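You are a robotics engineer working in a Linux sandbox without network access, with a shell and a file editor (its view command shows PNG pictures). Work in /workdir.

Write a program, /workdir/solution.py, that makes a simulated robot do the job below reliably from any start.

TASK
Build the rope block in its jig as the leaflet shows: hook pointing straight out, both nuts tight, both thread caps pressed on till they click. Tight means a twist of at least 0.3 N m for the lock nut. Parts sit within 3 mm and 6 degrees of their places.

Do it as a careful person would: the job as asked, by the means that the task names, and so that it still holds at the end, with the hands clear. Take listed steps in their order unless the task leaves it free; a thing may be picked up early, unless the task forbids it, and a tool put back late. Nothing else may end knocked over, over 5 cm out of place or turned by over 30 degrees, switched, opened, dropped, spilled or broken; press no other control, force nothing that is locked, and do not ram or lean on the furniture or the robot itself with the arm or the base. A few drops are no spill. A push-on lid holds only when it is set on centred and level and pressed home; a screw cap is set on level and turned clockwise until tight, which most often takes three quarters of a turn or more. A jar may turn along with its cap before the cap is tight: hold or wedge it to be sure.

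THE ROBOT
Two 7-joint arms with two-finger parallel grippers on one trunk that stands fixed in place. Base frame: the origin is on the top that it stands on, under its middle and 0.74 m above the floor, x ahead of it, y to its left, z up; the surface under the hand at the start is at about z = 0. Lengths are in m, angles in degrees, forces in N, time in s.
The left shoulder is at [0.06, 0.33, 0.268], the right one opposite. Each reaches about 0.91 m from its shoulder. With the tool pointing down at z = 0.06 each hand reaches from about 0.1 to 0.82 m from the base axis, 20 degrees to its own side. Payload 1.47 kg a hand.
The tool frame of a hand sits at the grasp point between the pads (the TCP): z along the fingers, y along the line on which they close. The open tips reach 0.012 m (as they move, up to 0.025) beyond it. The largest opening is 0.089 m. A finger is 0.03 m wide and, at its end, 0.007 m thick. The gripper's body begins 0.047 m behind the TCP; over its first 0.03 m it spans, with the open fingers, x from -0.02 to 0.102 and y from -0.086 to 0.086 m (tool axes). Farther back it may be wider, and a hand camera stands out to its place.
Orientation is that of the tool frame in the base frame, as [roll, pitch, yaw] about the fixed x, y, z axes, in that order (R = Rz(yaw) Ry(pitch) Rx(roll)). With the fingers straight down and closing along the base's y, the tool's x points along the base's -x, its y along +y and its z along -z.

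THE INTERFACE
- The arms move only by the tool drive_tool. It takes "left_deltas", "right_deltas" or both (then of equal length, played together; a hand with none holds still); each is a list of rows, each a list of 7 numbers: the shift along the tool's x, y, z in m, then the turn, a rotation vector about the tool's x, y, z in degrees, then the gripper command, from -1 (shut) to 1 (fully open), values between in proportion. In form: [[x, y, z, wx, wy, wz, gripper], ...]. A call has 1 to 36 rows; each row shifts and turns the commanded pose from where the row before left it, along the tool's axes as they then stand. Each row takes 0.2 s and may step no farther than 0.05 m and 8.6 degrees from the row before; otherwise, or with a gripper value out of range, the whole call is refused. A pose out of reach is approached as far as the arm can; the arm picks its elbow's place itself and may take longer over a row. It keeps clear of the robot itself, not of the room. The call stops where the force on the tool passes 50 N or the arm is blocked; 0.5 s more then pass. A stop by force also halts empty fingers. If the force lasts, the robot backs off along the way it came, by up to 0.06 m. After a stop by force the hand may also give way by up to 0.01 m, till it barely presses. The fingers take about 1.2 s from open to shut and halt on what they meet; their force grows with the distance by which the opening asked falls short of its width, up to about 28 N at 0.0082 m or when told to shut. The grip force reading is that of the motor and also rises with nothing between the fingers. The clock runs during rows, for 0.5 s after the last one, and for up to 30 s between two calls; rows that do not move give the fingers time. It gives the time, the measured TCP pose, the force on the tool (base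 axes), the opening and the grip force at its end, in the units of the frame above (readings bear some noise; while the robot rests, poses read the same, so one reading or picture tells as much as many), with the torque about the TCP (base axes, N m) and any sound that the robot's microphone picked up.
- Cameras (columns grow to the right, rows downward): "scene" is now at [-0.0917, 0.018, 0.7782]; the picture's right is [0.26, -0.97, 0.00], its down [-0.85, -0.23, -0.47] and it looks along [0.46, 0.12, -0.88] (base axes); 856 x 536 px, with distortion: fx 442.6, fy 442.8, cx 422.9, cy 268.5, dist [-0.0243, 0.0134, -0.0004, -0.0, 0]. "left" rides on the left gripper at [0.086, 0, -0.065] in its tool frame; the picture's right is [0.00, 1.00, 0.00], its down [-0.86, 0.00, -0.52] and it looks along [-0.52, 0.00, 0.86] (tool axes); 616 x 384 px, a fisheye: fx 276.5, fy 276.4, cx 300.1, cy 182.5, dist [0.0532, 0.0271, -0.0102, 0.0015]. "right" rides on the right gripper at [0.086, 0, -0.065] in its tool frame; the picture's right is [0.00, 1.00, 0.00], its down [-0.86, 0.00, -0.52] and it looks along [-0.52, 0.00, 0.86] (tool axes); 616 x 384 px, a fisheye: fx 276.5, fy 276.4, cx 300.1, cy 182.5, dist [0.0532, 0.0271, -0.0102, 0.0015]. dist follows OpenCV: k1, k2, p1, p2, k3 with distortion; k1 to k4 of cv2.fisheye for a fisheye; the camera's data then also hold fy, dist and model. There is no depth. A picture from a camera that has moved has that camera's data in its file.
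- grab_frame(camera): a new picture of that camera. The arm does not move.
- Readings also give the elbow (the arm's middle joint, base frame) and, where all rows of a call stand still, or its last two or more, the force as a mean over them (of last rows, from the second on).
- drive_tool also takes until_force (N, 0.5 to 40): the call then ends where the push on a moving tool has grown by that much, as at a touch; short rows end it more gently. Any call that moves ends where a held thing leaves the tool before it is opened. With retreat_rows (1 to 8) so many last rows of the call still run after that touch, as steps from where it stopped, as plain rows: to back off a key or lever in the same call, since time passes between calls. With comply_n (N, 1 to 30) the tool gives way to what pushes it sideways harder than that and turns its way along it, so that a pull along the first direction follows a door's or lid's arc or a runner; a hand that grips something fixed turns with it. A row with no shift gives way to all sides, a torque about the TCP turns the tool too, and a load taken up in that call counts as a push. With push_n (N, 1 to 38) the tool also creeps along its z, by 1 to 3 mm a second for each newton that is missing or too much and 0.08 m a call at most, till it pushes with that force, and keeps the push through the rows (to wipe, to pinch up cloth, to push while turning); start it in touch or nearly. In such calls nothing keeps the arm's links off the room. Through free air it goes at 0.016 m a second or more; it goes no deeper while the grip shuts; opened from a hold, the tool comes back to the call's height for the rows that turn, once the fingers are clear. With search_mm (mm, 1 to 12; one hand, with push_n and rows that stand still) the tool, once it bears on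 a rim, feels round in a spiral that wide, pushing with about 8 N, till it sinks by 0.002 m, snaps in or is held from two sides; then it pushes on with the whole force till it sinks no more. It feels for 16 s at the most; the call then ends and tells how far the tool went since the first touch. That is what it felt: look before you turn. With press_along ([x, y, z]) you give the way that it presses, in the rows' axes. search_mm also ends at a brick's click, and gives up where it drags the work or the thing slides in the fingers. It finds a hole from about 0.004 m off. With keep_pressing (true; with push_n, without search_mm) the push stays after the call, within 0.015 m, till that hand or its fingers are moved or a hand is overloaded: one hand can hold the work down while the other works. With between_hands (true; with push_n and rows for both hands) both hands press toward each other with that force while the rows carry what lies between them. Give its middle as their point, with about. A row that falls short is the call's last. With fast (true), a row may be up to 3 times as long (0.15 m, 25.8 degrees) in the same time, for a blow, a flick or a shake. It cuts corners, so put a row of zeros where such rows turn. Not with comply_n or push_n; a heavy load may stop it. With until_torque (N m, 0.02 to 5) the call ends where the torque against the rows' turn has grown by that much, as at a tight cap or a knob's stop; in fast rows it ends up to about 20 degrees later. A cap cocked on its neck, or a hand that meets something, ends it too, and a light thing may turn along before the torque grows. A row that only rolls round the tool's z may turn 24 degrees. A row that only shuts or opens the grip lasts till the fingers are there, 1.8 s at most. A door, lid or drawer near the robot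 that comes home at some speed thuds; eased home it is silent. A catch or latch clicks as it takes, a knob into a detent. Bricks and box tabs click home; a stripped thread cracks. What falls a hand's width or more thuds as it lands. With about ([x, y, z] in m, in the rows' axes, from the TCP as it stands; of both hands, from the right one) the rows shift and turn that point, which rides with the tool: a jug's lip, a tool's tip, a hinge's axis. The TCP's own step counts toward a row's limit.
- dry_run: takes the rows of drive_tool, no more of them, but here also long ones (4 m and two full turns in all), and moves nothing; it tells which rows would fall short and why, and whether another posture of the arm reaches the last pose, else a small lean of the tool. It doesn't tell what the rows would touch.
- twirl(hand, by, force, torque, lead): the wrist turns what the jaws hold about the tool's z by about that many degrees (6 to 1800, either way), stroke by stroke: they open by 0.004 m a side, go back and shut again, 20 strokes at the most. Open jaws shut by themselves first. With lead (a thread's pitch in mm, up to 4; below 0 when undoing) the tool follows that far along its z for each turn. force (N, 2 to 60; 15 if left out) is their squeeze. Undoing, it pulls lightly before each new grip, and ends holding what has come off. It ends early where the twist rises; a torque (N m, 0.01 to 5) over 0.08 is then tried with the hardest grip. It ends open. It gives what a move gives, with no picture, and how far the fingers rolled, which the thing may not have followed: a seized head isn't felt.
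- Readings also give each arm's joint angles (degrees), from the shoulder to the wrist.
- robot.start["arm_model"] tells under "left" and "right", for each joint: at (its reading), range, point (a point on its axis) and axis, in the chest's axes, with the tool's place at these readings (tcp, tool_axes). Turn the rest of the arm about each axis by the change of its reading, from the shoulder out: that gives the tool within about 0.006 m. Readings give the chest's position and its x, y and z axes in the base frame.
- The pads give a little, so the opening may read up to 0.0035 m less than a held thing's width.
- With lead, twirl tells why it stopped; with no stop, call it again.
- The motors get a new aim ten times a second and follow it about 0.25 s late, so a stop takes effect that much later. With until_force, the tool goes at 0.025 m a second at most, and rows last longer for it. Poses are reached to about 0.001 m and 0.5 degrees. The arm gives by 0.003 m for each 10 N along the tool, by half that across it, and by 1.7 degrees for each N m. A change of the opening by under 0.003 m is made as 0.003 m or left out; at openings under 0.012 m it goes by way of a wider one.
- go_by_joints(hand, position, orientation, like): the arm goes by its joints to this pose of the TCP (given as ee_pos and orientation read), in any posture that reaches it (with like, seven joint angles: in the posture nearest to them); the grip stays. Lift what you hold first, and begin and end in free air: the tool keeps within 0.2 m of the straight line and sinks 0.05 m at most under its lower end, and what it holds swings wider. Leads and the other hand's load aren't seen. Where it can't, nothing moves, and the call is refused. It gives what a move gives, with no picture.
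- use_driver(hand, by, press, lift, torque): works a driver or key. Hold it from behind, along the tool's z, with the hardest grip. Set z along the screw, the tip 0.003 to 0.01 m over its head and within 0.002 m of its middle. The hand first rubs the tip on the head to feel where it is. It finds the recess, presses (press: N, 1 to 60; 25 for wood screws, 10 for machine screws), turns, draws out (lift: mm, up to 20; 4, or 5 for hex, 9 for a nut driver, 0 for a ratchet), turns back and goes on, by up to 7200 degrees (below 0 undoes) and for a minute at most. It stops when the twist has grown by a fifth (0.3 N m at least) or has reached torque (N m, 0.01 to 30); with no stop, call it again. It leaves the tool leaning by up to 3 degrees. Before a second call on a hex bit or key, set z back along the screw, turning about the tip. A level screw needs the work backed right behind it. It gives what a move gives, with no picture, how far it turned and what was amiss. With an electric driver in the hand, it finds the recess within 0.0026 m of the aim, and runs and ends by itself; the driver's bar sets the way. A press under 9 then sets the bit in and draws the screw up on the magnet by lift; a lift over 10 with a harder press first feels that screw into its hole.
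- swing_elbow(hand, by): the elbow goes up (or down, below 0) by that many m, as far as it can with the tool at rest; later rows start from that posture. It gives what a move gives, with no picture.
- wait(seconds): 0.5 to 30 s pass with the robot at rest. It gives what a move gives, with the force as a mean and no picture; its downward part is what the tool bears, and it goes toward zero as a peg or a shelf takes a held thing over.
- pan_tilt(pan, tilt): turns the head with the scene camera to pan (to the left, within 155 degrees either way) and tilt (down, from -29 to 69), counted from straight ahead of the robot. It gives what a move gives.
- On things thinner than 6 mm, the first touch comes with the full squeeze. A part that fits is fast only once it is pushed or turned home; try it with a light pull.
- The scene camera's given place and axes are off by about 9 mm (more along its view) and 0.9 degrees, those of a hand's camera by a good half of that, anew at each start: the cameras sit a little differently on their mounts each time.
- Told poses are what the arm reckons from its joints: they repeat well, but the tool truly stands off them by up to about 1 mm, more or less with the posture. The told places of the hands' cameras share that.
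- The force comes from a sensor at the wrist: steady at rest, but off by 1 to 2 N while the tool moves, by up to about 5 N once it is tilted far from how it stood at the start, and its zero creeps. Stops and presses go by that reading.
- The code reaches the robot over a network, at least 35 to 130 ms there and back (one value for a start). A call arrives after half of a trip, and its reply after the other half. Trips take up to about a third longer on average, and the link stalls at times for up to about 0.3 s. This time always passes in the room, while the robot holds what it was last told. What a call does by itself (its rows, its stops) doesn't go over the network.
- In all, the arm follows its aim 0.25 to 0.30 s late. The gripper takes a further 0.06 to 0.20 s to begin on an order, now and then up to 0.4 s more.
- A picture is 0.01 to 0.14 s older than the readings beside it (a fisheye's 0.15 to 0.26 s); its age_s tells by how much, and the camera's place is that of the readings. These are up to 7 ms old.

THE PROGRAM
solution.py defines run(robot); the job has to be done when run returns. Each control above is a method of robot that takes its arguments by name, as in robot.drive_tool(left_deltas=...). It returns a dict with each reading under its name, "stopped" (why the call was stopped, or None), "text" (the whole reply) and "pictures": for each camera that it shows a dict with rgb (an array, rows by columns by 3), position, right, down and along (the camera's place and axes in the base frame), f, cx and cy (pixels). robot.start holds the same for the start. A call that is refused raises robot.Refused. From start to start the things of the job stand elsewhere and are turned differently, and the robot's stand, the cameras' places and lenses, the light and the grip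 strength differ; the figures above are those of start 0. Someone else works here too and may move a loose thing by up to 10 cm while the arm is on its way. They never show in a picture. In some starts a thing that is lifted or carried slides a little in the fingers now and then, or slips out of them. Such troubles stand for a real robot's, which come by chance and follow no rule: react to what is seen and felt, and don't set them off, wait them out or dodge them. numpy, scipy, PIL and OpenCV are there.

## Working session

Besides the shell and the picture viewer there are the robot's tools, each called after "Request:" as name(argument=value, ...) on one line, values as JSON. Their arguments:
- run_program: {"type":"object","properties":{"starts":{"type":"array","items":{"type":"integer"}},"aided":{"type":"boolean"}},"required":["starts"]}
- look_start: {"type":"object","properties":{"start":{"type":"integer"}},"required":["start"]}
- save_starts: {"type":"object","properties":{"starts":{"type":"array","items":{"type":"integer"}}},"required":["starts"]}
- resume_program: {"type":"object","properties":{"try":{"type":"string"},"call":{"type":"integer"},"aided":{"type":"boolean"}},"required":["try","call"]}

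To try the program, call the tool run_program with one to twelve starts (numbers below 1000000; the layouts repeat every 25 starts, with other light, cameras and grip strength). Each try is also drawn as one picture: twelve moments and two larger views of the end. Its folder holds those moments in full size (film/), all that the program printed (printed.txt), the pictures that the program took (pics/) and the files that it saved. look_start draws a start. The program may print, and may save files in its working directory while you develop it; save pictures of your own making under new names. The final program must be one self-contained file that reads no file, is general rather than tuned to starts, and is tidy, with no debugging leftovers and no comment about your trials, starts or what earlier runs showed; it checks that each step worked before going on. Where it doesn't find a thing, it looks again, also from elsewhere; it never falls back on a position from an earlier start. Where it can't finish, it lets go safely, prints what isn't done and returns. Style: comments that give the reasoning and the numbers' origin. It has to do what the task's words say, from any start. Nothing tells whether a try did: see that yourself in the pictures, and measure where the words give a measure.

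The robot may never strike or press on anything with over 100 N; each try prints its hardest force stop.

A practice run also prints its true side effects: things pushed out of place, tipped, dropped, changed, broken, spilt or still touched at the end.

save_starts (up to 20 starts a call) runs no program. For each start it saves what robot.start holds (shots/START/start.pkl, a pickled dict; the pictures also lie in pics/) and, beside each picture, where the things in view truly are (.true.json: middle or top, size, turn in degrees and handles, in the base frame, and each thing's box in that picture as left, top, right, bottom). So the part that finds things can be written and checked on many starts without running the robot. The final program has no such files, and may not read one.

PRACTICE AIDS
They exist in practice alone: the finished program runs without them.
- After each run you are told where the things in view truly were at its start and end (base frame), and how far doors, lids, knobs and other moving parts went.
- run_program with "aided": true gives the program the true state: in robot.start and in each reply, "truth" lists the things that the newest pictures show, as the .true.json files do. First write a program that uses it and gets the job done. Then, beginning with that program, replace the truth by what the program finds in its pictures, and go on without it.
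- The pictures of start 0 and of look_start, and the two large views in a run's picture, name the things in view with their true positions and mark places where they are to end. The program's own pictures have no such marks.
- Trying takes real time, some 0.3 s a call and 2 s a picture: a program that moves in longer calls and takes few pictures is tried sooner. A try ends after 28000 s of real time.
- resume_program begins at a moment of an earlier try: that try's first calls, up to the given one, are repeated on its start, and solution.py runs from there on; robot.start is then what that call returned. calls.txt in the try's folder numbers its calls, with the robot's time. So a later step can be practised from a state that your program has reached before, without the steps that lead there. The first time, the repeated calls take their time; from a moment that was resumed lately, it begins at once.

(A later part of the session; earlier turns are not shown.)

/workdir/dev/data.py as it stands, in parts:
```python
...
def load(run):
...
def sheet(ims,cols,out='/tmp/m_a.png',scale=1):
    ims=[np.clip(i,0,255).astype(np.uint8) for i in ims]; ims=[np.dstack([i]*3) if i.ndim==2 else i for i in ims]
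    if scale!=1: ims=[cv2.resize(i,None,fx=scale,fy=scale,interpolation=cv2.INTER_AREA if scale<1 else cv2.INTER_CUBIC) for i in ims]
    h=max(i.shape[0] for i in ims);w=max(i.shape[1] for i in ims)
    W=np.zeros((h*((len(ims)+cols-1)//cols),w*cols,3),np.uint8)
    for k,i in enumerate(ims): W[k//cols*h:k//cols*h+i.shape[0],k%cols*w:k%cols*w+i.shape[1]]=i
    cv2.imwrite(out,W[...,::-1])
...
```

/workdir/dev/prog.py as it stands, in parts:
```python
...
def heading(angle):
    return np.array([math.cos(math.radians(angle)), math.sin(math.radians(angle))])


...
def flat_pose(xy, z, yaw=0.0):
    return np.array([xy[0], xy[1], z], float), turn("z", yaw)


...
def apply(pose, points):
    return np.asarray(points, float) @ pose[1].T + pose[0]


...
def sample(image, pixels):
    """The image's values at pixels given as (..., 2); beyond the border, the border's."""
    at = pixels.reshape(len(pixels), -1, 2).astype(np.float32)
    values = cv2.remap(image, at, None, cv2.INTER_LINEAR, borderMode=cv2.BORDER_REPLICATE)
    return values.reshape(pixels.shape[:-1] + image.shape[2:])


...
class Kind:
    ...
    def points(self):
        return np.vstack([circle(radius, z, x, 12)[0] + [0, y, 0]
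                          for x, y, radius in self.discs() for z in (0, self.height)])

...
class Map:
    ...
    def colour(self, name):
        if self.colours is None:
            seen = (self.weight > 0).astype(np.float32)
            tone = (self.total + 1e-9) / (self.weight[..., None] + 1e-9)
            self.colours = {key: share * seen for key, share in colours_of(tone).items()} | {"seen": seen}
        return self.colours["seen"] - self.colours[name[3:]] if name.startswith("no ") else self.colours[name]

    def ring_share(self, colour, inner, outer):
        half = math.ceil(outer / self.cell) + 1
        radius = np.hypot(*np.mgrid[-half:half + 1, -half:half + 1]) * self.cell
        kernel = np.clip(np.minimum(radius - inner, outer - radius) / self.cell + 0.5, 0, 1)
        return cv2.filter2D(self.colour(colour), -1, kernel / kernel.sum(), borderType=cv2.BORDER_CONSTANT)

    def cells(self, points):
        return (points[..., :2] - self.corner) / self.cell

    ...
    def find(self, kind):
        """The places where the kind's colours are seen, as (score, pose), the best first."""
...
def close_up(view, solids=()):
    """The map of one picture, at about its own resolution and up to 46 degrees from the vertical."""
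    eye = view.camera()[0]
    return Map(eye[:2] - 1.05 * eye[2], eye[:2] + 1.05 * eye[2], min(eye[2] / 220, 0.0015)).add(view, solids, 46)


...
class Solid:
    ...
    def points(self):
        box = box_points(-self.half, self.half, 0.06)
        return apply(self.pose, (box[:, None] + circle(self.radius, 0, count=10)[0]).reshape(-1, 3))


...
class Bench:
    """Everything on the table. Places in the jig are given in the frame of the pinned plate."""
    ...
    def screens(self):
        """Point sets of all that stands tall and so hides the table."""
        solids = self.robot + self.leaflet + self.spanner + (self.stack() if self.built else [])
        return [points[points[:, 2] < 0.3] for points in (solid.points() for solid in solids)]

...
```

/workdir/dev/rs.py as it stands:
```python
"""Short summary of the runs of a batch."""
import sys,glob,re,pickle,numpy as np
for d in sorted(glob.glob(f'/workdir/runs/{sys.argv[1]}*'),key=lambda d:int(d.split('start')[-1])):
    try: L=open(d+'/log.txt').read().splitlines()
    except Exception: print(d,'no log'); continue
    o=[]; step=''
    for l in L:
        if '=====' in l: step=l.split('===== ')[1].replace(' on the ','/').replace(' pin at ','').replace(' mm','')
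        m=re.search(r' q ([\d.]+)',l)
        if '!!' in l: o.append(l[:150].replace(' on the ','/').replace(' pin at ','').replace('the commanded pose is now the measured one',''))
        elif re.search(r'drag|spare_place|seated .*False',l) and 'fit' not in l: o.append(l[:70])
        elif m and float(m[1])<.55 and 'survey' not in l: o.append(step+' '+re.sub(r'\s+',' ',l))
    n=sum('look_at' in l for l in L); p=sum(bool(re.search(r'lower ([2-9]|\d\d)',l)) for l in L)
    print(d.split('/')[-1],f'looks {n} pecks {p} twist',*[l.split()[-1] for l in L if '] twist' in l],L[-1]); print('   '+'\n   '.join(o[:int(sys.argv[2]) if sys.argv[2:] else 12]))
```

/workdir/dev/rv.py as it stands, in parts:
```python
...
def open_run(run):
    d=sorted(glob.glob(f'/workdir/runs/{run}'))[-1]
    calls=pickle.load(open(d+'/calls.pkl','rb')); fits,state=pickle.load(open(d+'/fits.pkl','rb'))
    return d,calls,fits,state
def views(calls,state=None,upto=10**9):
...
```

Request:
run_program(starts=[304,308,309,311,312,314,315,317,318,319,320,322], aided=true)

```text
start 304: the program ran to its end; ended at 4157 s after 2967 calls; force stops 0; side effects: none; picture: runs/025_start304/film.png
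truly, at the start (base frame, m): rope sheave middle [0.038, 0.188, 0.008], turned -23.0 degrees; rope sheave middle [0.362, 0.353, 0.008], turned -170.0 degrees; rope sheave middle [0.208, 0.436, 0.008], turned 13.0 degrees; divider plate middle [0.25, -0.223, 0.016], turned -90.0 degrees; black spacer middle [0.418, -0.076, 0.008], turned -42.0 degrees; divider plate middle [0.34, -0.223, 0.016], turned -90.0 degrees; black spacer middle [0.214, 0.099, 0.008], turned 40.0 degrees; top cheek plate middle [0.43, -0.223, 0.017], turned -90.0 degrees; brass hook bush middle [0.178, 0.249, 0.008], turned -1.0 degrees; lifting hook middle [0.609, 0.248, 0.008], turned 156.0 degrees; lock nut middle [0.218, 0.168, 0.006], turned -49.0 degrees; thread cap middle [0.369, 0.152, 0.008], turned -95.0 degrees; lock nut middle [0.453, 0.106, 0.006], turned 149.0 degrees; thread cap middle [0.465, 0.152, 0.008], turned -144.0 degrees; pinned cheek plate middle [0.3, 0.054, 0.051], turned -90.0 degrees; block leaflet middle [0.653, -0.073, 0.133], turned -90.0 degrees
truly, at the end (base frame, m): rope sheave middle [0.038, 0.188, 0.008], turned -23.0 degrees; rope sheave middle [0.299, 0.069, 0.04], turned 84.0 degrees; rope sheave middle [0.299, 0.069, 0.02], turned -108.0 degrees; divider plate middle [0.299, 0.054, 0.052], turned -91.0 degrees; divider plate middle [0.299, 0.054, 0.03], turned -90.0 degrees; black spacer middle [0.299, 0.023, 0.063], turned -22.0 degrees; top cheek plate middle [0.43, -0.223, 0.017], turned -90.0 degrees; lifting hook middle [0.302, -0.011, 0.041], turned -87.0 degrees; lock nut middle [0.218, 0.168, 0.006], turned -49.0 degrees; thread cap middle [0.369, 0.152, 0.008], turned -95.0 degrees; lock nut middle [0.453, 0.106, 0.006], turned 149.0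 degrees; thread cap middle [0.465, 0.152, 0.008], turned -144.0 degrees; blue box spanner middle [0.33, -0.35, 0.054], turned 0.0 degrees; pinned cheek plate middle [0.299, 0.054, 0.051], turned -90.0 degrees
[141] sheave on the main pin at 12 mm: the fingers met something b
[247] sheave on the main pin at 32 mm: the right arm cannot get th
[2705] sheave on the main pin at 52 mm: the right arm cannot get th
[2707] sheave on the main pin at 52 mm: the right arm cannot get th
[2741] sheave on the main pin at 52 mm: no hand can get at a sheave
[2773] sheave on the main pin at 52 mm: no hand can get at a sheave
[2805] sheave on the main pin at 52 mm: no hand can get at a sheave
[2837] sheave on the main pin at 52 mm: no hand can get at a sheave
[2869] sheave on the main pin at 52 mm: no hand can get at a sheave
[2901] sheave on the main pin at 52 mm: no hand can get at a sheave
[2933] sheave on the main pin at 52 mm: no hand can get at a sheave
[2965] sheave on the main pin at 52 mm: no hand can get at a sheave
[2965] Stopped: the sheave does not get onto its pin. Not done: sheave on the main pin at 52 mm and the 5 steps after it.

start 308: the program ran to its end; ended at 1430 s after 854 calls; force stops 0; side effects: none; picture: runs/025_start308/film.png
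truly, at the start (base frame, m): rope sheave middle [0.169, 0.052, 0.008], turned 25.0 degrees; rope sheave middle [0.12, 0.199, 0.008], turned 172.0 degrees; rope sheave middle [0.251, 0.392, 0.008], turned 4.0 degrees; divider plate middle [0.203, -0.323, 0.016], turned -92.0 degrees; black spacer middle [0.156, 0.12, 0.008], turned 128.0 degrees; divider plate middle [0.29, -0.323, 0.016], turned -90.0 degrees; black spacer middle [0.079, -0.007, 0.008], turned -171.0 degrees; top cheek plate middle [0.38, -0.323, 0.017], turned -90.0 degrees; brass hook bush middle [0.28, 0.097, 0.008], turned 49.0 degrees; lifting hook middle [0.328, 0.18, 0.008], turned -149.0 degrees; lock nut middle [0.33, 0.035, 0.006], turned 50.0 degrees; thread cap middle [0.468, -0.133, 0.008], turned 143.0 degrees; lock nut middle [0.361, -0.084, 0.006], turned -51.0 degrees; thread cap middle [0.346, -0.13, 0.008], turned 136.0 degrees; pinned cheek plate middle [0.25, -0.046, 0.051], turned -90.0 degrees; block leaflet middle [0.604, -0.056, 0.133], turned -86.0 degrees
truly, at the end (base frame, m): rope sheave middle [0.251, -0.029, 0.02], turned 9.0 degrees; rope sheave middle [0.251, -0.029, 0.06], turned 95.0 degrees; rope sheave middle [0.251, -0.029, 0.04], turned -118.0 degrees; divider plate middle [0.25, -0.044, 0.03], turned -93.0 degrees; black spacer middle [0.249, -0.075, 0.02], turned 98.0 degrees; divider plate middle [0.251, -0.045, 0.05], turned -93.0 degrees; black spacer middle [0.249, -0.075, 0.06], turned 141.0 degrees; top cheek plate middle [0.25, -0.044, 0.071], turned -93.0 degrees; lifting hook middle [0.25, -0.109, 0.04], turned -90.0 degrees; lock nut middle [0.248, -0.075, 0.08], turned -77.0 degrees; thread cap middle [0.251, -0.029, 0.096], turned 94.0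 degrees; lock nut middle [0.251, -0.029, 0.081], turned 4.0 degrees; thread cap middle [0.248, -0.075, 0.096], turned -164.0 degrees; blue box spanner middle [0.28, -0.45, 0.054], turned 0.0 degrees; pinned cheek plate middle [0.25, -0.045, 0.051], turned -93.0 degrees; block leaflet middle [0.604, -0.056, 0.133], turned -86.0 degrees
[359] sheave on the main pin at 32 mm: the fingers met something b
[527] spacer on the hook pin at 52 mm: the right arm cannot reach 
[580] sheave on the main pin at 52 mm: the right arm cannot get th
[582] sheave on the main pin at 52 mm: the right arm cannot get th
[851] The rope block is built.

start 309: the program ran to its end; ended at 1162 s after 647 calls; force stops 0; side effects: none; picture: runs/025_start309/film.png
truly, at the start (base frame, m): rope sheave middle [0.321, 0.04, 0.008], turned 110.0 degrees; rope sheave middle [0.309, -0.068, 0.008], turned -178.0 degrees; rope sheave middle [0.275, 0.19, 0.008], turned -37.0 degrees; divider plate middle [0.726, -0.047, 0.016], turned -2.0 degrees; black spacer middle [0.409, -0.115, 0.008], turned -139.0 degrees; divider plate middle [0.723, 0.04, 0.016], turned 0.0 degrees; black spacer middle [0.191, 0.187, 0.008], turned 12.0 degrees; top cheek plate middle [0.723, 0.13, 0.017], turned 0.0 degrees; brass hook bush middle [0.377, 0.118, 0.008], turned 178.0 degrees; lifting hook middle [0.24, -0.235, 0.008], turned 75.0 degrees; lock nut middle [0.493, -0.189, 0.006], turned 51.0 degrees; thread cap middle [0.648, -0.039, 0.008], turned 119.0 degrees; lock nut middle [0.531, -0.086, 0.006], turned 114.0 degrees; thread cap middle [0.481, 0.108, 0.008], turned 72.0 degrees; block leaflet middle [0.395, 0.351, 0.133], turned -2.0 degrees; pinned cheek plate middle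 [0.446, 0.0, 0.051], turned 0.0 degrees
truly, at the end (base frame, m): rope sheave middle [0.431, 0.001, 0.04], turned 148.0 degrees; rope sheave middle [0.431, 0.001, 0.02], turned 134.0 degrees; rope sheave middle [0.431, 0.001, 0.06], turned -69.0 degrees; divider plate middle [0.447, 0.001, 0.05], turned -3.0 degrees; black spacer middle [0.476, -0.001, 0.02], turned -164.0 degrees; divider plate middle [0.447, 0.001, 0.03], turned -2.0 degrees; black spacer middle [0.477, -0.001, 0.06], turned -33.0 degrees; top cheek plate middle [0.447, 0.0, 0.071], turned -2.0 degrees; lifting hook middle [0.511, 0.0, 0.04], turned -2.0 degrees; lock nut middle [0.431, 0.001, 0.081], turned 35.0 degrees; thread cap middle [0.477, -0.001, 0.096], turned 87.0 degrees; lock nut middle [0.477, -0.001, 0.08], turned 73.0 degrees; thread cap middle [0.431, 0.001, 0.096], turned 100.0 degrees; block leaflet middle [0.395, 0.351, 0.133], turned -2.0 degrees
[145] sheave on the main pin at 12 mm: the left arm did not arrive
[299] divider plate on the main pin at 48 mm: the fingers closed t
[313] divider plate on the main pin at 48 mm: the fingers closed t
[417] top plate on the main pin at 68 mm: the left arm did not arr
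[516] lock nut on the hook pin at 75 mm: the fingers closed to 0 m
[644] The rope block is built.

start 311: the program ran to its end; ended at 73 s after 44 calls; force stops 0; side effects: none; picture: runs/025_start311/film.png
truly, at the start (base frame, m): rope sheave middle [0.481, 0.269, 0.008], turned 6.0 degrees; rope sheave middle [0.346, 0.249, 0.008], turned -139.0 degrees; rope sheave middle [0.224, 0.311, 0.008], turned -157.0 degrees; divider plate middle [0.2, -0.273, 0.016], turned -90.0 degrees; black spacer middle [0.293, 0.34, 0.008], turned 158.0 degrees; divider plate middle [0.29, -0.273, 0.016], turned -90.0 degrees; black spacer middle [0.356, 0.135, 0.008], turned -23.0 degrees; top cheek plate middle [0.38, -0.273, 0.017], turned -90.0 degrees; brass hook bush middle [0.104, 0.083, 0.008], turned 110.0 degrees; lifting hook middle [0.188, 0.161, 0.008], turned -141.0 degrees; lock nut middle [0.327, -0.074, 0.006], turned -90.0 degrees; thread cap middle [0.112, 0.01, 0.008], turned -170.0 degrees; lock nut middle [0.401, 0.058, 0.006], turned 146.0 degrees; thread cap middle [0.458, -0.014, 0.008], turned 19.0 degrees; block leaflet middle [0.616, -0.025, 0.133], turned -92.0 degrees; pinned cheek plate middle [0.25, 0.004, 0.051], turned -90.0 degrees
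truly, at the end (base frame, m): rope sheave middle [0.481, 0.269, 0.008], turned 6.0 degrees; rope sheave middle [0.346, 0.249, 0.008], turned -139.0 degrees; rope sheave middle [0.224, 0.311, 0.008], turned -157.0 degrees; divider plate middle [0.2, -0.273, 0.016], turned -90.0 degrees; black spacer middle [0.293, 0.34, 0.008], turned 158.0 degrees; divider plate middle [0.29, -0.273, 0.016], turned -90.0 degrees; black spacer middle [0.356, 0.135, 0.008], turned -23.0 degrees; top cheek plate middle [0.38, -0.273, 0.017], turned -90.0 degrees; brass hook bush middle [0.104, 0.083, 0.008], turned 110.0 degrees; lifting hook middle [0.188, 0.161, 0.008], turned -141.0 degrees; lock nut middle [0.327, -0.074, 0.006], turned -90.0 degrees; thread cap middle [0.112, 0.01, 0.008], turned -170.0 degrees; lock nut middle [0.401, 0.058, 0.006], turned 146.0 degrees; thread cap middle [0.458, -0.014, 0.008], turned 19.0 degrees; blue box spanner middle [0.28, -0.4, 0.054], turned 0.0 degrees
[44] Stopped: the jig is not to be seen. Not done: spacer on the hook pin at 12 mm and the 13 steps after it.

start 312: the program ran to its end; ended at 72 s after 44 calls; force stops 0; side effects: none; picture: runs/025_start312/film.png
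truly, at the start (base frame, m): rope sheave middle [0.402, 0.085, 0.008], turned 127.0 degrees; rope sheave middle [0.139, 0.026, 0.008], turned -48.0 degrees; rope sheave middle [0.254, 0.149, 0.008], turned -151.0 degrees; divider plate middle [0.239, -0.325, 0.016], turned -86.0 degrees; black spacer middle [0.231, 0.072, 0.008], turned -55.0 degrees; divider plate middle [0.34, -0.323, 0.016], turned -90.0 degrees; black spacer middle [0.498, -0.007, 0.008], turned 176.0 degrees; top cheek plate middle [0.433, -0.326, 0.017], turned -94.0 degrees; brass hook bush middle [0.23, 0.241, 0.008], turned 89.0 degrees; lifting hook middle [0.569, 0.187, 0.008], turned -136.0 degrees; lock nut middle [0.198, 0.28, 0.006], turned -145.0 degrees; thread cap middle [0.409, -0.196, 0.008], turned 45.0 degrees; lock nut middle [0.324, -0.192, 0.006], turned -10.0 degrees; thread cap middle [0.503, -0.083, 0.008], turned -66.0 degrees; pinned cheek plate middle [0.3, -0.046, 0.051], turned -90.0 degrees; blue box spanner middle [0.33, -0.45, 0.054], turned 0.0 degrees
truly, at the end (base frame, m): rope sheave middle [0.402, 0.085, 0.008], turned 127.0 degrees; rope sheave middle [0.139, 0.026, 0.008], turned -48.0 degrees; rope sheave middle [0.254, 0.149, 0.008], turned -151.0 degrees; divider plate middle [0.239, -0.325, 0.016], turned -86.0 degrees; black spacer middle [0.231, 0.072, 0.008], turned -55.0 degrees; divider plate middle [0.34, -0.323, 0.016], turned -90.0 degrees; black spacer middle [0.498, -0.007, 0.008], turned 176.0 degrees; top cheek plate middle [0.433, -0.326, 0.017], turned -94.0 degrees; brass hook bush middle [0.23, 0.241, 0.008], turned 89.0 degrees; lifting hook middle [0.569, 0.187, 0.008], turned -136.0 degrees; lock nut middle [0.198, 0.28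, 0.006], turned -145.0 degrees; thread cap middle [0.409, -0.196, 0.008], turned 45.0 degrees; lock nut middle [0.324, -0.192, 0.006], turned -10.0 degrees; thread cap middle [0.503, -0.083, 0.008], turned -66.0 degrees; blue box spanner middle [0.33, -0.45, 0.054], turned 0.0 degrees; block leaflet middle [0.662, -0.165, 0.133], turned -87.0 degrees
[44] Stopped: the jig is not to be seen. Not done: spacer on the hook pin at 12 mm and the 13 steps after it.

start 314: the program ran to its end; ended at 75 s after 44 calls; force stops 0; side effects: none; picture: runs/025_start314/film.png
truly, at the start (base frame, m): rope sheave middle [0.312, 0.227, 0.008], turned -65.0 degrees; rope sheave middle [0.197, -0.125, 0.008], turned -52.0 degrees; rope sheave middle [0.345, 0.084, 0.008], turned -163.0 degrees; divider plate middle [0.25, -0.323, 0.016], turned -90.0 degrees; black spacer middle [0.305, 0.339, 0.008], turned 80.0 degrees; divider plate middle [0.34, -0.323, 0.016], turned -90.0 degrees; black spacer middle [0.212, 0.017, 0.008], turned 93.0 degrees; top cheek plate middle [0.43, -0.323, 0.017], turned -90.0 degrees; brass hook bush middle [0.432, 0.024, 0.008], turned -4.0 degrees; lifting hook middle [0.503, 0.2, 0.008], turned 149.0 degrees; lock nut middle [0.199, -0.196, 0.006], turned 139.0 degrees; thread cap middle [0.519, 0.043, 0.008], turned -94.0 degrees; lock nut middle [0.425, -0.099, 0.006], turned -67.0 degrees; thread cap middle [0.416, -0.048, 0.008], turned 153.0 degrees; block leaflet middle [0.656, -0.207, 0.133], turned -90.0 degrees; pinned cheek plate middle [0.3, -0.046, 0.051], turned -90.0 degrees
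truly, at the end (base frame, m): rope sheave middle [0.312, 0.227, 0.008], turned -65.0 degrees; rope sheave middle [0.197, -0.125, 0.008], turned -52.0 degrees; rope sheave middle [0.345, 0.084, 0.008], turned -163.0 degrees; divider plate middle [0.25, -0.323, 0.016], turned -90.0 degrees; black spacer middle [0.305, 0.339, 0.008], turned 80.0 degrees; divider plate middle [0.34, -0.323, 0.016], turned -90.0 degrees; black spacer middle [0.212, 0.017, 0.008], turned 93.0 degrees; top cheek plate middle [0.43, -0.323, 0.017], turned -90.0 degrees; brass hook bush middle [0.432, 0.024, 0.008], turned -4.0 degrees; lifting hook middle [0.503, 0.2, 0.008], turned 149.0 degrees; lock nut middle [0.199, -0.196, 0.006], turned 139.0 degrees; thread cap middle [0.519, 0.043, 0.008], turned -94.0 degrees; lock nut middle [0.425, -0.099, 0.006], turned -67.0 degrees; thread cap middle [0.416, -0.048, 0.008], turned 153.0 degrees; blue box spanner middle [0.33, -0.45, 0.054], turned 0.0 degrees; block leaflet middle [0.656, -0.207, 0.133], turned -90.0 degrees
[44] Stopped: the jig is not to be seen. Not done: spacer on the hook pin at 12 mm and the 13 steps after it.

start 315: the program ran to its end; ended at 1122 s after 593 calls; force stops 0; side effects: none; picture: runs/025_start315/film.png
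truly, at the start (base frame, m): rope sheave middle [0.169, 0.12, 0.008], turned -178.0 degrees; rope sheave middle [0.118, 0.442, 0.008], turned 171.0 degrees; rope sheave middle [0.345, 0.403, 0.008], turned 129.0 degrees; divider plate middle [0.25, -0.223, 0.016], turned -90.0 degrees; black spacer middle [0.169, 0.057, 0.008], turned 133.0 degrees; divider plate middle [0.349, -0.224, 0.016], turned -87.0 degrees; black spacer middle [0.186, 0.198, 0.008], turned -156.0 degrees; top cheek plate middle [0.43, -0.223, 0.017], turned -90.0 degrees; brass hook bush middle [0.213, 0.004, 0.008], turned -69.0 degrees; lifting hook middle [0.281, 0.224, 0.008], turned 57.0 degrees; lock nut middle [0.295, -0.127, 0.006], turned 19.0 degrees; thread cap middle [0.217, 0.062, 0.008], turned 32.0 degrees; lock nut middle [0.191, -0.054, 0.006], turned -83.0 degrees; thread cap middle [0.535, -0.302, 0.008], turned 127.0 degrees; block leaflet middle [0.557, 0.066, 0.133], turned -92.0 degrees; pinned cheek plate middle [0.3, 0.054, 0.051], turned -90.0 degrees
truly, at the end (base frame, m): rope sheave middle [0.301, 0.07, 0.02], turned 148.0 degrees; rope sheave middle [0.301, 0.07, 0.06], turned 17.0 degrees; rope sheave middle [0.301, 0.069, 0.04], turned 21.0 degrees; divider plate middle [0.3, 0.055, 0.05], turned -93.0 degrees; black spacer middle [0.299, 0.025, 0.06], turned 154.0 degrees; divider plate middle [0.3, 0.055, 0.03], turned -93.0 degrees; black spacer middle [0.298, 0.024, 0.02], turned 152.0 degrees; top cheek plate middle [0.301, 0.055, 0.071], turned -93.0 degrees; lifting hook middle [0.299, -0.011, 0.04], turned -92.0 degrees; lock nut middle [0.299, 0.024, 0.08], turned 44.0 degrees; thread cap middle [0.299, 0.024, 0.096], turned 118.0 degrees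; lock nut middle [0.301, 0.07, 0.081], turned -56.0 degrees; thread cap middle [0.301, 0.07, 0.096], turned -146.0 degrees; blue box spanner middle [0.33, -0.35, 0.054], turned 0.0 degrees; block leaflet middle [0.557, 0.066, 0.133], turned -92.0 degrees; pinned cheek plate middle [0.3, 0.054, 0.051], turned -93.0 degrees
[116] spacer on the hook pin at 12 mm: the fingers closed to 0 mm 
[590] The rope block is built.

start 317: the program ran to its end; ended at 563 s after 409 calls; force stops 0; side effects: none; picture: runs/025_start317/film.png
truly, at the start (base frame, m): rope sheave middle [0.205, 0.475, 0.008], turned -19.0 degrees; rope sheave middle [0.122, 0.0, 0.008], turned 82.0 degrees; rope sheave middle [0.097, 0.188, 0.008], turned -135.0 degrees; divider plate middle [0.2, -0.273, 0.016], turned -90.0 degrees; black spacer middle [0.162, 0.322, 0.008], turned 91.0 degrees; divider plate middle [0.29, -0.273, 0.016], turned -90.0 degrees; black spacer middle [0.269, 0.194, 0.008], turned 39.0 degrees; top cheek plate middle [0.38, -0.273, 0.017], turned -90.0 degrees; brass hook bush middle [0.357, 0.115, 0.008], turned 151.0 degrees; lifting hook middle [0.404, 0.23, 0.008], turned 3.0 degrees; lock nut middle [0.471, 0.348, 0.006], turned 34.0 degrees; thread cap middle [0.238, -0.157, 0.008], turned 163.0 degrees; lock nut middle [0.219, 0.196, 0.006], turned -103.0 degrees; thread cap middle [0.388, 0.163, 0.008], turned 103.0 degrees; block leaflet middle [0.583, -0.053, 0.133], turned -93.0 degrees; pinned cheek plate middle [0.25, 0.004, 0.051], turned -90.0 degrees
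truly, at the end (base frame, m): rope sheave middle [0.249, 0.021, 0.02], turned -152.0 degrees; rope sheave middle [0.25, 0.021, 0.04], turned 101.0 degrees; rope sheave middle [0.097, 0.188, 0.008], turned -135.0 degrees; divider plate middle [0.249, 0.006, 0.05], turned -89.0 degrees; black spacer middle [0.162, 0.322, 0.008], turned 91.0 degrees; divider plate middle [0.25, 0.006, 0.03], turned -89.0 degrees; black spacer middle [0.25, -0.025, 0.02], turned -26.0 degrees; top cheek plate middle [0.38, -0.273, 0.017], turned -90.0 degrees; lifting hook middle [0.249, -0.058, 0.04], turned -93.0 degrees; lock nut middle [0.471, 0.348, 0.006], turned 34.0 degrees; thread cap middle [0.238, -0.157, 0.008], turned 163.0 degrees; lock nut middle [0.219, 0.196, 0.006], turned -103.0 degrees; thread cap middle [0.388, 0.163, 0.008], turned 103.0 degrees; blue box spanner middle [0.28, -0.4, 0.054], turned 0.0 degrees; block leaflet middle [0.583, -0.053, 0.133], turned -93.0 degrees
[142] sheave on the main pin at 12 mm: the fingers met something b
[223] brass bush on the hook pin at 32 mm: the left arm did not ar
[244] brass bush on the hook pin at 32 mm: the right arm did not a
[378] spacer on the hook pin at 52 mm: the left arm cannot reach d
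[384] spacer on the hook pin at 52 mm: the left arm cannot reach d
[390] spacer on the hook pin at 52 mm: the left arm cannot reach d
[396] spacer on the hook pin at 52 mm: the left arm cannot reach d
[398] spacer on the hook pin at 52 mm: the left arm cannot get the
[399] spacer on the hook pin at 52 mm: the left arm cannot get the
[402] spacer on the hook pin at 52 mm: the left arm cannot get the
[404] spacer on the hook pin at 52 mm: the left arm cannot get the
[406] spacer on the hook pin at 52 mm: the left arm cannot get the
[408] spacer on the hook pin at 52 mm: the left arm cannot get the
[408] Stopped: the spacer does not get onto its pin. Not done: spacer on the hook pin at 52 mm and the 6 steps after it.

start 318: the program ran to its end; ended at 1045 s after 402 calls; force stops 0; side effects: none; picture: runs/025_start318/film.png
truly, at the start (base frame, m): rope sheave middle [0.364, 0.013, 0.008], turned -64.0 degrees; rope sheave middle [0.096, -0.087, 0.008], turned 177.0 degrees; rope sheave middle [0.221, 0.329, 0.008], turned -116.0 degrees; divider plate middle [0.2, -0.273, 0.016], turned -90.0 degrees; black spacer middle [0.319, 0.156, 0.008], turned 4.0 degrees; divider plate middle [0.282, -0.274, 0.016], turned -93.0 degrees; black spacer middle [0.352, 0.267, 0.008], turned -23.0 degrees; top cheek plate middle [0.38, -0.273, 0.017], turned -90.0 degrees; brass hook bush middle [0.046, 0.201, 0.008], turned 94.0 degrees; lifting hook middle [0.442, 0.339, 0.008], turned 153.0 degrees; lock nut middle [0.123, 0.121, 0.006], turned -37.0 degrees; thread cap middle [0.44, -0.134, 0.008], turned 51.0 degrees; lock nut middle [0.375, -0.126, 0.006], turned 82.0 degrees; thread cap middle [0.298, -0.143, 0.008], turned -146.0 degrees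; block leaflet middle [0.623, -0.014, 0.133], turned -91.0 degrees; pinned cheek plate middle [0.25, 0.004, 0.051], turned -90.0 degrees
truly, at the end (base frame, m): rope sheave middle [0.249, 0.02, 0.02], turned -110.0 degrees; rope sheave middle [0.096, -0.087, 0.008], turned 177.0 degrees; rope sheave middle [0.221, 0.329, 0.008], turned -116.0 degrees; divider plate middle [0.2, -0.273, 0.016], turned -90.0 degrees; black spacer middle [0.319, 0.156, 0.008], turned 4.0 degrees; divider plate middle [0.249, 0.004, 0.03], turned -89.0 degrees; black spacer middle [0.25, -0.026, 0.02], turned -101.0 degrees; top cheek plate middle [0.38, -0.273, 0.017], turned -90.0 degrees; brass hook bush middle [0.046, 0.201, 0.008], turned 94.0 degrees; lifting hook middle [0.442, 0.339, 0.008], turned 153.0 degrees; lock nut middle [0.123, 0.121, 0.006], turned -37.0 degrees; thread cap middle [0.44, -0.134, 0.008], turned 51.0 degrees; lock nut middle [0.375, -0.126, 0.006], turned 82.0 degrees; thread cap middle [0.298, -0.143, 0.008], turned -146.0 degrees; blue box spanner middle [0.28, -0.4, 0.054], turned 0.0 degrees
[188] brass bush on the hook pin at 32 mm: the right arm cannot ge
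[190] brass bush on the hook pin at 32 mm: the right arm cannot ge
[192] brass bush on the hook pin at 32 mm: the right arm cannot ge
[206] brass bush on the hook pin at 32 mm: the right arm cannot ge
[240] brass bush on the hook pin at 32 mm: no hand can get at a br
[272] brass bush on the hook pin at 32 mm: no hand can get at a br
[304] brass bush on the hook pin at 32 mm: no hand can get at a br
[336] brass bush on the hook pin at 32 mm: no hand can get at a br
[368] brass bush on the hook pin at 32 mm: no hand can get at a br
[400] brass bush on the hook pin at 32 mm: no hand can get at a br
[400] Stopped: the brass bush does not get onto its pin. Not done: brass bush on the hook pin at 32 mm and the 10 steps after it.

start 319: the program ran to its end; ended at 72 s after 44 calls; force stops 0; side effects: none; picture: runs/025_start319/film.png
truly, at the start (base frame, m): rope sheave middle [0.28, 0.417, 0.008], turned 75.0 degrees; rope sheave middle [0.134, 0.112, 0.008], turned -157.0 degrees; rope sheave middle [0.319, 0.295, 0.008], turned 153.0 degrees; divider plate middle [0.2, -0.273, 0.016], turned -90.0 degrees; black spacer middle [0.338, 0.078, 0.008], turned 48.0 degrees; divider plate middle [0.29, -0.273, 0.016], turned -90.0 degrees; black spacer middle [0.152, 0.256, 0.008], turned 96.0 degrees; top cheek plate middle [0.38, -0.273, 0.017], turned -90.0 degrees; brass hook bush middle [0.485, 0.099, 0.008], turned 142.0 degrees; lifting hook middle [0.453, 0.192, 0.008], turned -51.0 degrees; lock nut middle [0.236, -0.163, 0.006], turned -50.0 degrees; thread cap middle [0.445, 0.008, 0.008], turned -2.0 degrees; lock nut middle [0.321, -0.131, 0.006], turned -65.0 degrees; thread cap middle [0.328, 0.01, 0.008], turned 43.0 degrees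; block leaflet middle [0.621, 0.07, 0.133], turned -89.0 degrees; pinned cheek plate middle [0.25, 0.004, 0.051], turned -90.0 degrees
truly, at the end (base frame, m): rope sheave middle [0.28, 0.417, 0.008], turned 75.0 degrees; rope sheave middle [0.134, 0.112, 0.008], turned -157.0 degrees; rope sheave middle [0.319, 0.295, 0.008], turned 153.0 degrees; divider plate middle [0.2, -0.273, 0.016], turned -90.0 degrees; black spacer middle [0.338, 0.078, 0.008], turned 48.0 degrees; divider plate middle [0.29, -0.273, 0.016], turned -90.0 degrees; black spacer middle [0.152, 0.256, 0.008], turned 96.0 degrees; top cheek plate middle [0.38, -0.273, 0.017], turned -90.0 degrees; brass hook bush middle [0.485, 0.099, 0.008], turned 142.0 degrees; lifting hook middle [0.453, 0.192, 0.008], turned -51.0 degrees; lock nut middle [0.236, -0.163, 0.006], turned -50.0 degrees; thread cap middle [0.445, 0.008, 0.008], turned -2.0 degrees; lock nut middle [0.321, -0.131, 0.006], turned -65.0 degrees; thread cap middle [0.328, 0.01, 0.008], turned 43.0 degrees; blue box spanner middle [0.28, -0.4, 0.054], turned 0.0 degrees
[44] Stopped: the jig is not to be seen. Not done: spacer on the hook pin at 12 mm and the 13 steps after it.

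start 320: the program ran to its end; ended at 672 s after 524 calls; force stops 0; side effects: none; picture: runs/025_start320/film.png
truly, at the start (base frame, m): rope sheave middle [0.418, 0.306, 0.008], turned -105.0 degrees; rope sheave middle [0.169, 0.034, 0.008], turned -93.0 degrees; rope sheave middle [0.309, 0.221, 0.008], turned -136.0 degrees; divider plate middle [0.25, -0.323, 0.016], turned -90.0 degrees; black spacer middle [0.392, -0.249, 0.008], turned 163.0 degrees; divider plate middle [0.349, -0.327, 0.016], turned -90.0 degrees; black spacer middle [0.447, 0.139, 0.008], turned 81.0 degrees; top cheek plate middle [0.43, -0.323, 0.017], turned -90.0 degrees; brass hook bush middle [0.406, -0.043, 0.008], turned 85.0 degrees; lifting hook middle [0.481, -0.011, 0.008], turned 81.0 degrees; lock nut middle [0.229, 0.123, 0.006], turned 82.0 degrees; thread cap middle [0.423, -0.144, 0.008], turned 74.0 degrees; lock nut middle [0.376, -0.36, 0.006], turned 24.0 degrees; thread cap middle [0.372, 0.031, 0.008], turned -24.0 degrees; pinned cheek plate middle [0.3, -0.046, 0.051], turned -90.0 degrees; blue box spanner middle [0.33, -0.45, 0.054], turned 0.0 degrees
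truly, at the end (base frame, m): rope sheave middle [0.301, -0.03, 0.04], turned 165.0 degrees; rope sheave middle [0.301, -0.03, 0.02], turned -107.0 degrees; rope sheave middle [0.309, 0.221, 0.008], turned -136.0 degrees; divider plate middle [0.25, -0.323, 0.016], turned -90.0 degrees; black spacer middle [0.392, -0.249, 0.008], turned 163.0 degrees; divider plate middle [0.301, -0.046, 0.03], turned -90.0 degrees; black spacer middle [0.302, -0.076, 0.02], turned 25.0 degrees; top cheek plate middle [0.43, -0.323, 0.017], turned -90.0 degrees; brass hook bush middle [0.471, -0.212, 0.008], turned -120.0 degrees; lifting hook middle [0.503, -0.2, 0.013], turned 19.0 degrees; lock nut middle [0.229, 0.123, 0.006], turned 82.0 degrees; thread cap middle [0.423, -0.144, 0.008], turned 74.0 degrees; lock nut middle [0.376, -0.36, 0.006], turned 24.0 degrees; thread cap middle [0.372, 0.031, 0.008], turned -24.0 degrees; blue box spanner middle [0.33, -0.45, 0.054], turned 0.0 degrees; pinned cheek plate middle [0.301, -0.046, 0.051], turned -90.0 degrees
[456] hook on the hook pin at 32 mm: the fingers met something bes
[464] hook on the hook pin at 32 mm: the fingers met something bes
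[472] hook on the hook pin at 32 mm: the fingers met something bes
[480] hook on the hook pin at 32 mm: the fingers met something bes
[488] hook on the hook pin at 32 mm: the fingers met something bes
[496] hook on the hook pin at 32 mm: the fingers met something bes
[504] hook on the hook pin at 32 mm: the fingers met something bes
[512] hook on the hook pin at 32 mm: the fingers met something bes
[520] hook on the hook pin at 32 mm: the fingers met something bes
[521] Stopped: the hook does not get onto its pin. Not done: hook on the hook pin at 32 mm and the 8 steps after it.

start 322: the program ran to its end; ended at 78 s after 44 calls; force stops 0; side effects: none; picture: runs/025_start322/film.png
truly, at the start (base frame, m): rope sheave middle [0.409, 0.393, 0.008], turned 6.0 degrees; rope sheave middle [0.478, 0.26, 0.008], turned -93.0 degrees; rope sheave middle [0.262, 0.337, 0.008], turned -76.0 degrees; divider plate middle [0.25, -0.273, 0.016], turned -90.0 degrees; black spacer middle [0.372, -0.193, 0.008], turned 23.0 degrees; divider plate middle [0.34, -0.273, 0.016], turned -90.0 degrees; black spacer middle [0.132, 0.107, 0.008], turned -66.0 degrees; top cheek plate middle [0.43, -0.273, 0.017], turned -90.0 degrees; brass hook bush middle [0.507, 0.022, 0.008], turned -36.0 degrees; lifting hook middle [0.264, 0.226, 0.008], turned -101.0 degrees; lock nut middle [0.419, 0.196, 0.006], turned -128.0 degrees; thread cap middle [0.457, 0.0, 0.008], turned -171.0 degrees; lock nut middle [0.258, 0.102, 0.006], turned 45.0 degrees; thread cap middle [0.41, 0.023, 0.008], turned -162.0 degrees; block leaflet middle [0.672, -0.06, 0.133], turned -91.0 degrees; pinned cheek plate middle [0.3, 0.004, 0.051], turned -90.0 degrees
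truly, at the end (base frame, m): rope sheave middle [0.409, 0.393, 0.008], turned 6.0 degrees; rope sheave middle [0.478, 0.26, 0.008], turned -93.0 degrees; rope sheave middle [0.262, 0.337, 0.008], turned -76.0 degrees; divider plate middle [0.25, -0.273, 0.016], turned -90.0 degrees; black spacer middle [0.372, -0.193, 0.008], turned 23.0 degrees; divider plate middle [0.34, -0.273, 0.016], turned -90.0 degrees; black spacer middle [0.132, 0.107, 0.008], turned -66.0 degrees; top cheek plate middle [0.43, -0.273, 0.017], turned -90.0 degrees; brass hook bush middle [0.507, 0.022, 0.008], turned -36.0 degrees; lifting hook middle [0.264, 0.226, 0.008], turned -101.0 degrees; lock nut middle [0.419, 0.196, 0.006], turned -128.0 degrees; thread cap middle [0.457, 0.0, 0.008], turned -171.0 degrees; lock nut middle [0.258, 0.102, 0.006], turned 45.0 degrees; thread cap middle [0.41, 0.023, 0.008], turned -162.0 degrees; blue box spanner middle [0.33, -0.4, 0.054], turned 0.0 degrees
[44] Stopped: the jig is not to be seen. Not done: spacer on the hook pin at 12 mm and the 13 steps after it.
```

```bash
cd /workdir/dev && python3 rs.py 025_start30 9 | cut -c1-130; python3 rs.py 025_start315 3 | cut -c1-130; cat > t27.py <<'E'
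from rv import *
for d in sorted(glob.glob('/workdir/runs/025_*')):
    calls=pickle.load(open(d+'/calls.pkl','rb'))[:45]; H,V=views(calls); b=Bench(list(H.values())); best=(0,)
    t=[t for n,k,r in calls for t in r.get('truth',[]) if 'pinned' in t['name']][0]; xy=np.array(t['centre'][:2])-.016*heading(t['yaw'])
    for v in V.values():
        m=close_up(v,b.screens()); c=m.cells(xy[None])[0].round().astype(int)
        if (c<10).any() or (c>np.array(m.weight.shape[::-1])-10).any(): continue
        S=[m.ring_share(col,i,o)[c[1]-8:c[1]+9,c[0]-8:c[0]+9] for col,i,o,l in PINNED_PLATE.colours]; P=S[0]*S[1]*S[2]; k=P.argmax()
        p=flat_pose(m.points[c[1]-8:c[1]+9,c[0]-8:c[0]+9].reshape(-1,3)[k],0,t['yaw'])
        tl=[round(float(sample(m.colour(col),m.cells(apply(p,pts))).mean()),2) for col,pts,l in PINNED_PLATE.tail]
        if P.max()>best[0]: best=(P.max(),[round(float(s.flat[k]),2) for s in S],tl,len(m.find(PINNED_PLATE)))
    print(d[-3:],best[1:])
E
python3 t27.py
```

```text
025_start304 looks 68 pecks 893 twist cpu 698
   [141 201s] !! sheave/main12 mm: the fingers met something beside the sheave
   [213 300s] spare_place [0.47 0.24 0.  ]
   [247 350s] !! sheave/main32 mm: the right arm cannot get there
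   hook/hook32 [401 548s] fit measure_held [0.8 0.07] 2.3 q 0.49
   [477 643s] spare_place [ 0.17 -0.06  0.  ]
   hook/hook32 [506 680s] fit measure_held [1.5 4.65] -5.6 q 0.49
   [506 680s] spare_place [ 0.41 -0.09  0.  ]
   hook/hook32 [528 705s] fit measure_held [0.98 3.86] -4.5 q 0.47
   hook/hook32 [612 800s] fit measure_held [1.63 4.33] -3.9 q 0.4
025_start308 looks 3 pecks 70 twist 0.40 0.33 cpu 58
   divider plate/main28 [263 339s] fit measure_held [-3.42 1.66] 7.4 q 0.34
   [263 339s] spare_place [0.14 0.09 0.  ]
   [295 386s] drag divider plate [ 0.07 -0.    0.  ] True
   [359 478s] !! sheave/main32 mm: the fingers met something beside the sheave
   [527 693s] !! spacer/hook52 mm: the right arm cannot reach down there
   [544 718s] spare_place [ 0.14 -0.09  0.  ]
   [580 769s] !! sheave/main52 mm: the right arm cannot get there
   [582 771s] !! sheave/main52 mm: the right arm cannot get there
   [593 788s] spare_place [0.41 0.09 0.  ]
025_start309 looks 2 pecks 5 twist 0.41 0.37 cpu 50
   [145 201s] !! sheave/main12 mm: the left arm did not arrive: stopped in row 3 (left hand): the held thing left the tool; the co
   [299 416s] !! divider plate/main48 mm: the fingers closed to 0 mm/divider plate
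   [313 431s] !! divider plate/main48 mm: the fingers closed to 0 mm/divider plate
   [417 566s] !! top plate/main68 mm: the left arm did not arrive: stopped in row 3 (left hand): the held thing left the tool; the
   [516 848s] !! lock nut/hook75 mm: the fingers closed to 0 mm/lock nut
   [644 1157s] !! The rope block is built.
025_start315 looks 0 pecks 11 twist 0.34 0.34 cpu 42
   [116 171s] !! spacer/hook12 mm: the fingers closed to 0 mm/spacer
   [358 517s] spare_place [0.47 0.42 0.  ]
   [590 1116s] !! The rope block is built.
304 ([0.89, 0.86, 0.82], [0.13, 0.88], 0)
308 ([0.92, 0.77, 0.79], [0.61, 1.0], 1)
309 ([0.94, 0.87, 0.82], [0.08, 1.0], 0)
311 ([0.92, 0.84, 0.75], [0.24, 1.0], 0)
312 ([0.9, 0.8, 0.77], [0.2, 1.0], 0)
314 ([0.9, 0.8, 0.8], [0.2, 1.0], 0)
315 ([0.89, 0.88, 0.83], [0.06, 1.0], 0)
317 ([0.91, 0.81, 0.78], [0.08, 1.0], 0)
318 ([0.93, 0.78, 0.76], [0.23, 1.0], 1)
319 ([0.91, 0.8, 0.8], [0.17, 1.0], 0)
320 ([0.91, 0.79, 0.8], [0.23, 1.0], 0)
322 ([0.92, 0.82, 0.79], [0.22, 1.0], 0)
```

```bash
cd /workdir/dev && cat > t27.py <<'E'
from rv import *
ims=[]
for s in (311,319,322):
    d=f'/workdir/runs/025_start{s}'
    calls=pickle.load(open(d+'/calls.pkl','rb'))[:45]; H,V=views(calls); b=Bench(list(H.values())); c=[]
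    t=[t for n,k,r in calls for t in r.get('truth',[]) if 'pinned' in t['name']][0]; xy=np.array(t['centre'][:2])
    for v in V.values():
        m=Map(xy-.08,xy+.08,.00125).add(v,b.screens(),46)
        if m.colour('seen').mean()>.6: c.append((m.weight.mean(),m))
    for w,m in sorted(c,key=lambda x:-x[0])[:3]: ims+=[m.total/(m.weight[...,None]+1e-9)*110,m.colour('red')*255]
    ims+=[ims[-1]*0]*(-len(ims)%6)
sheet(ims,6,scale=1.6)
E
python3 t27.py
```

```text
(no output)
```

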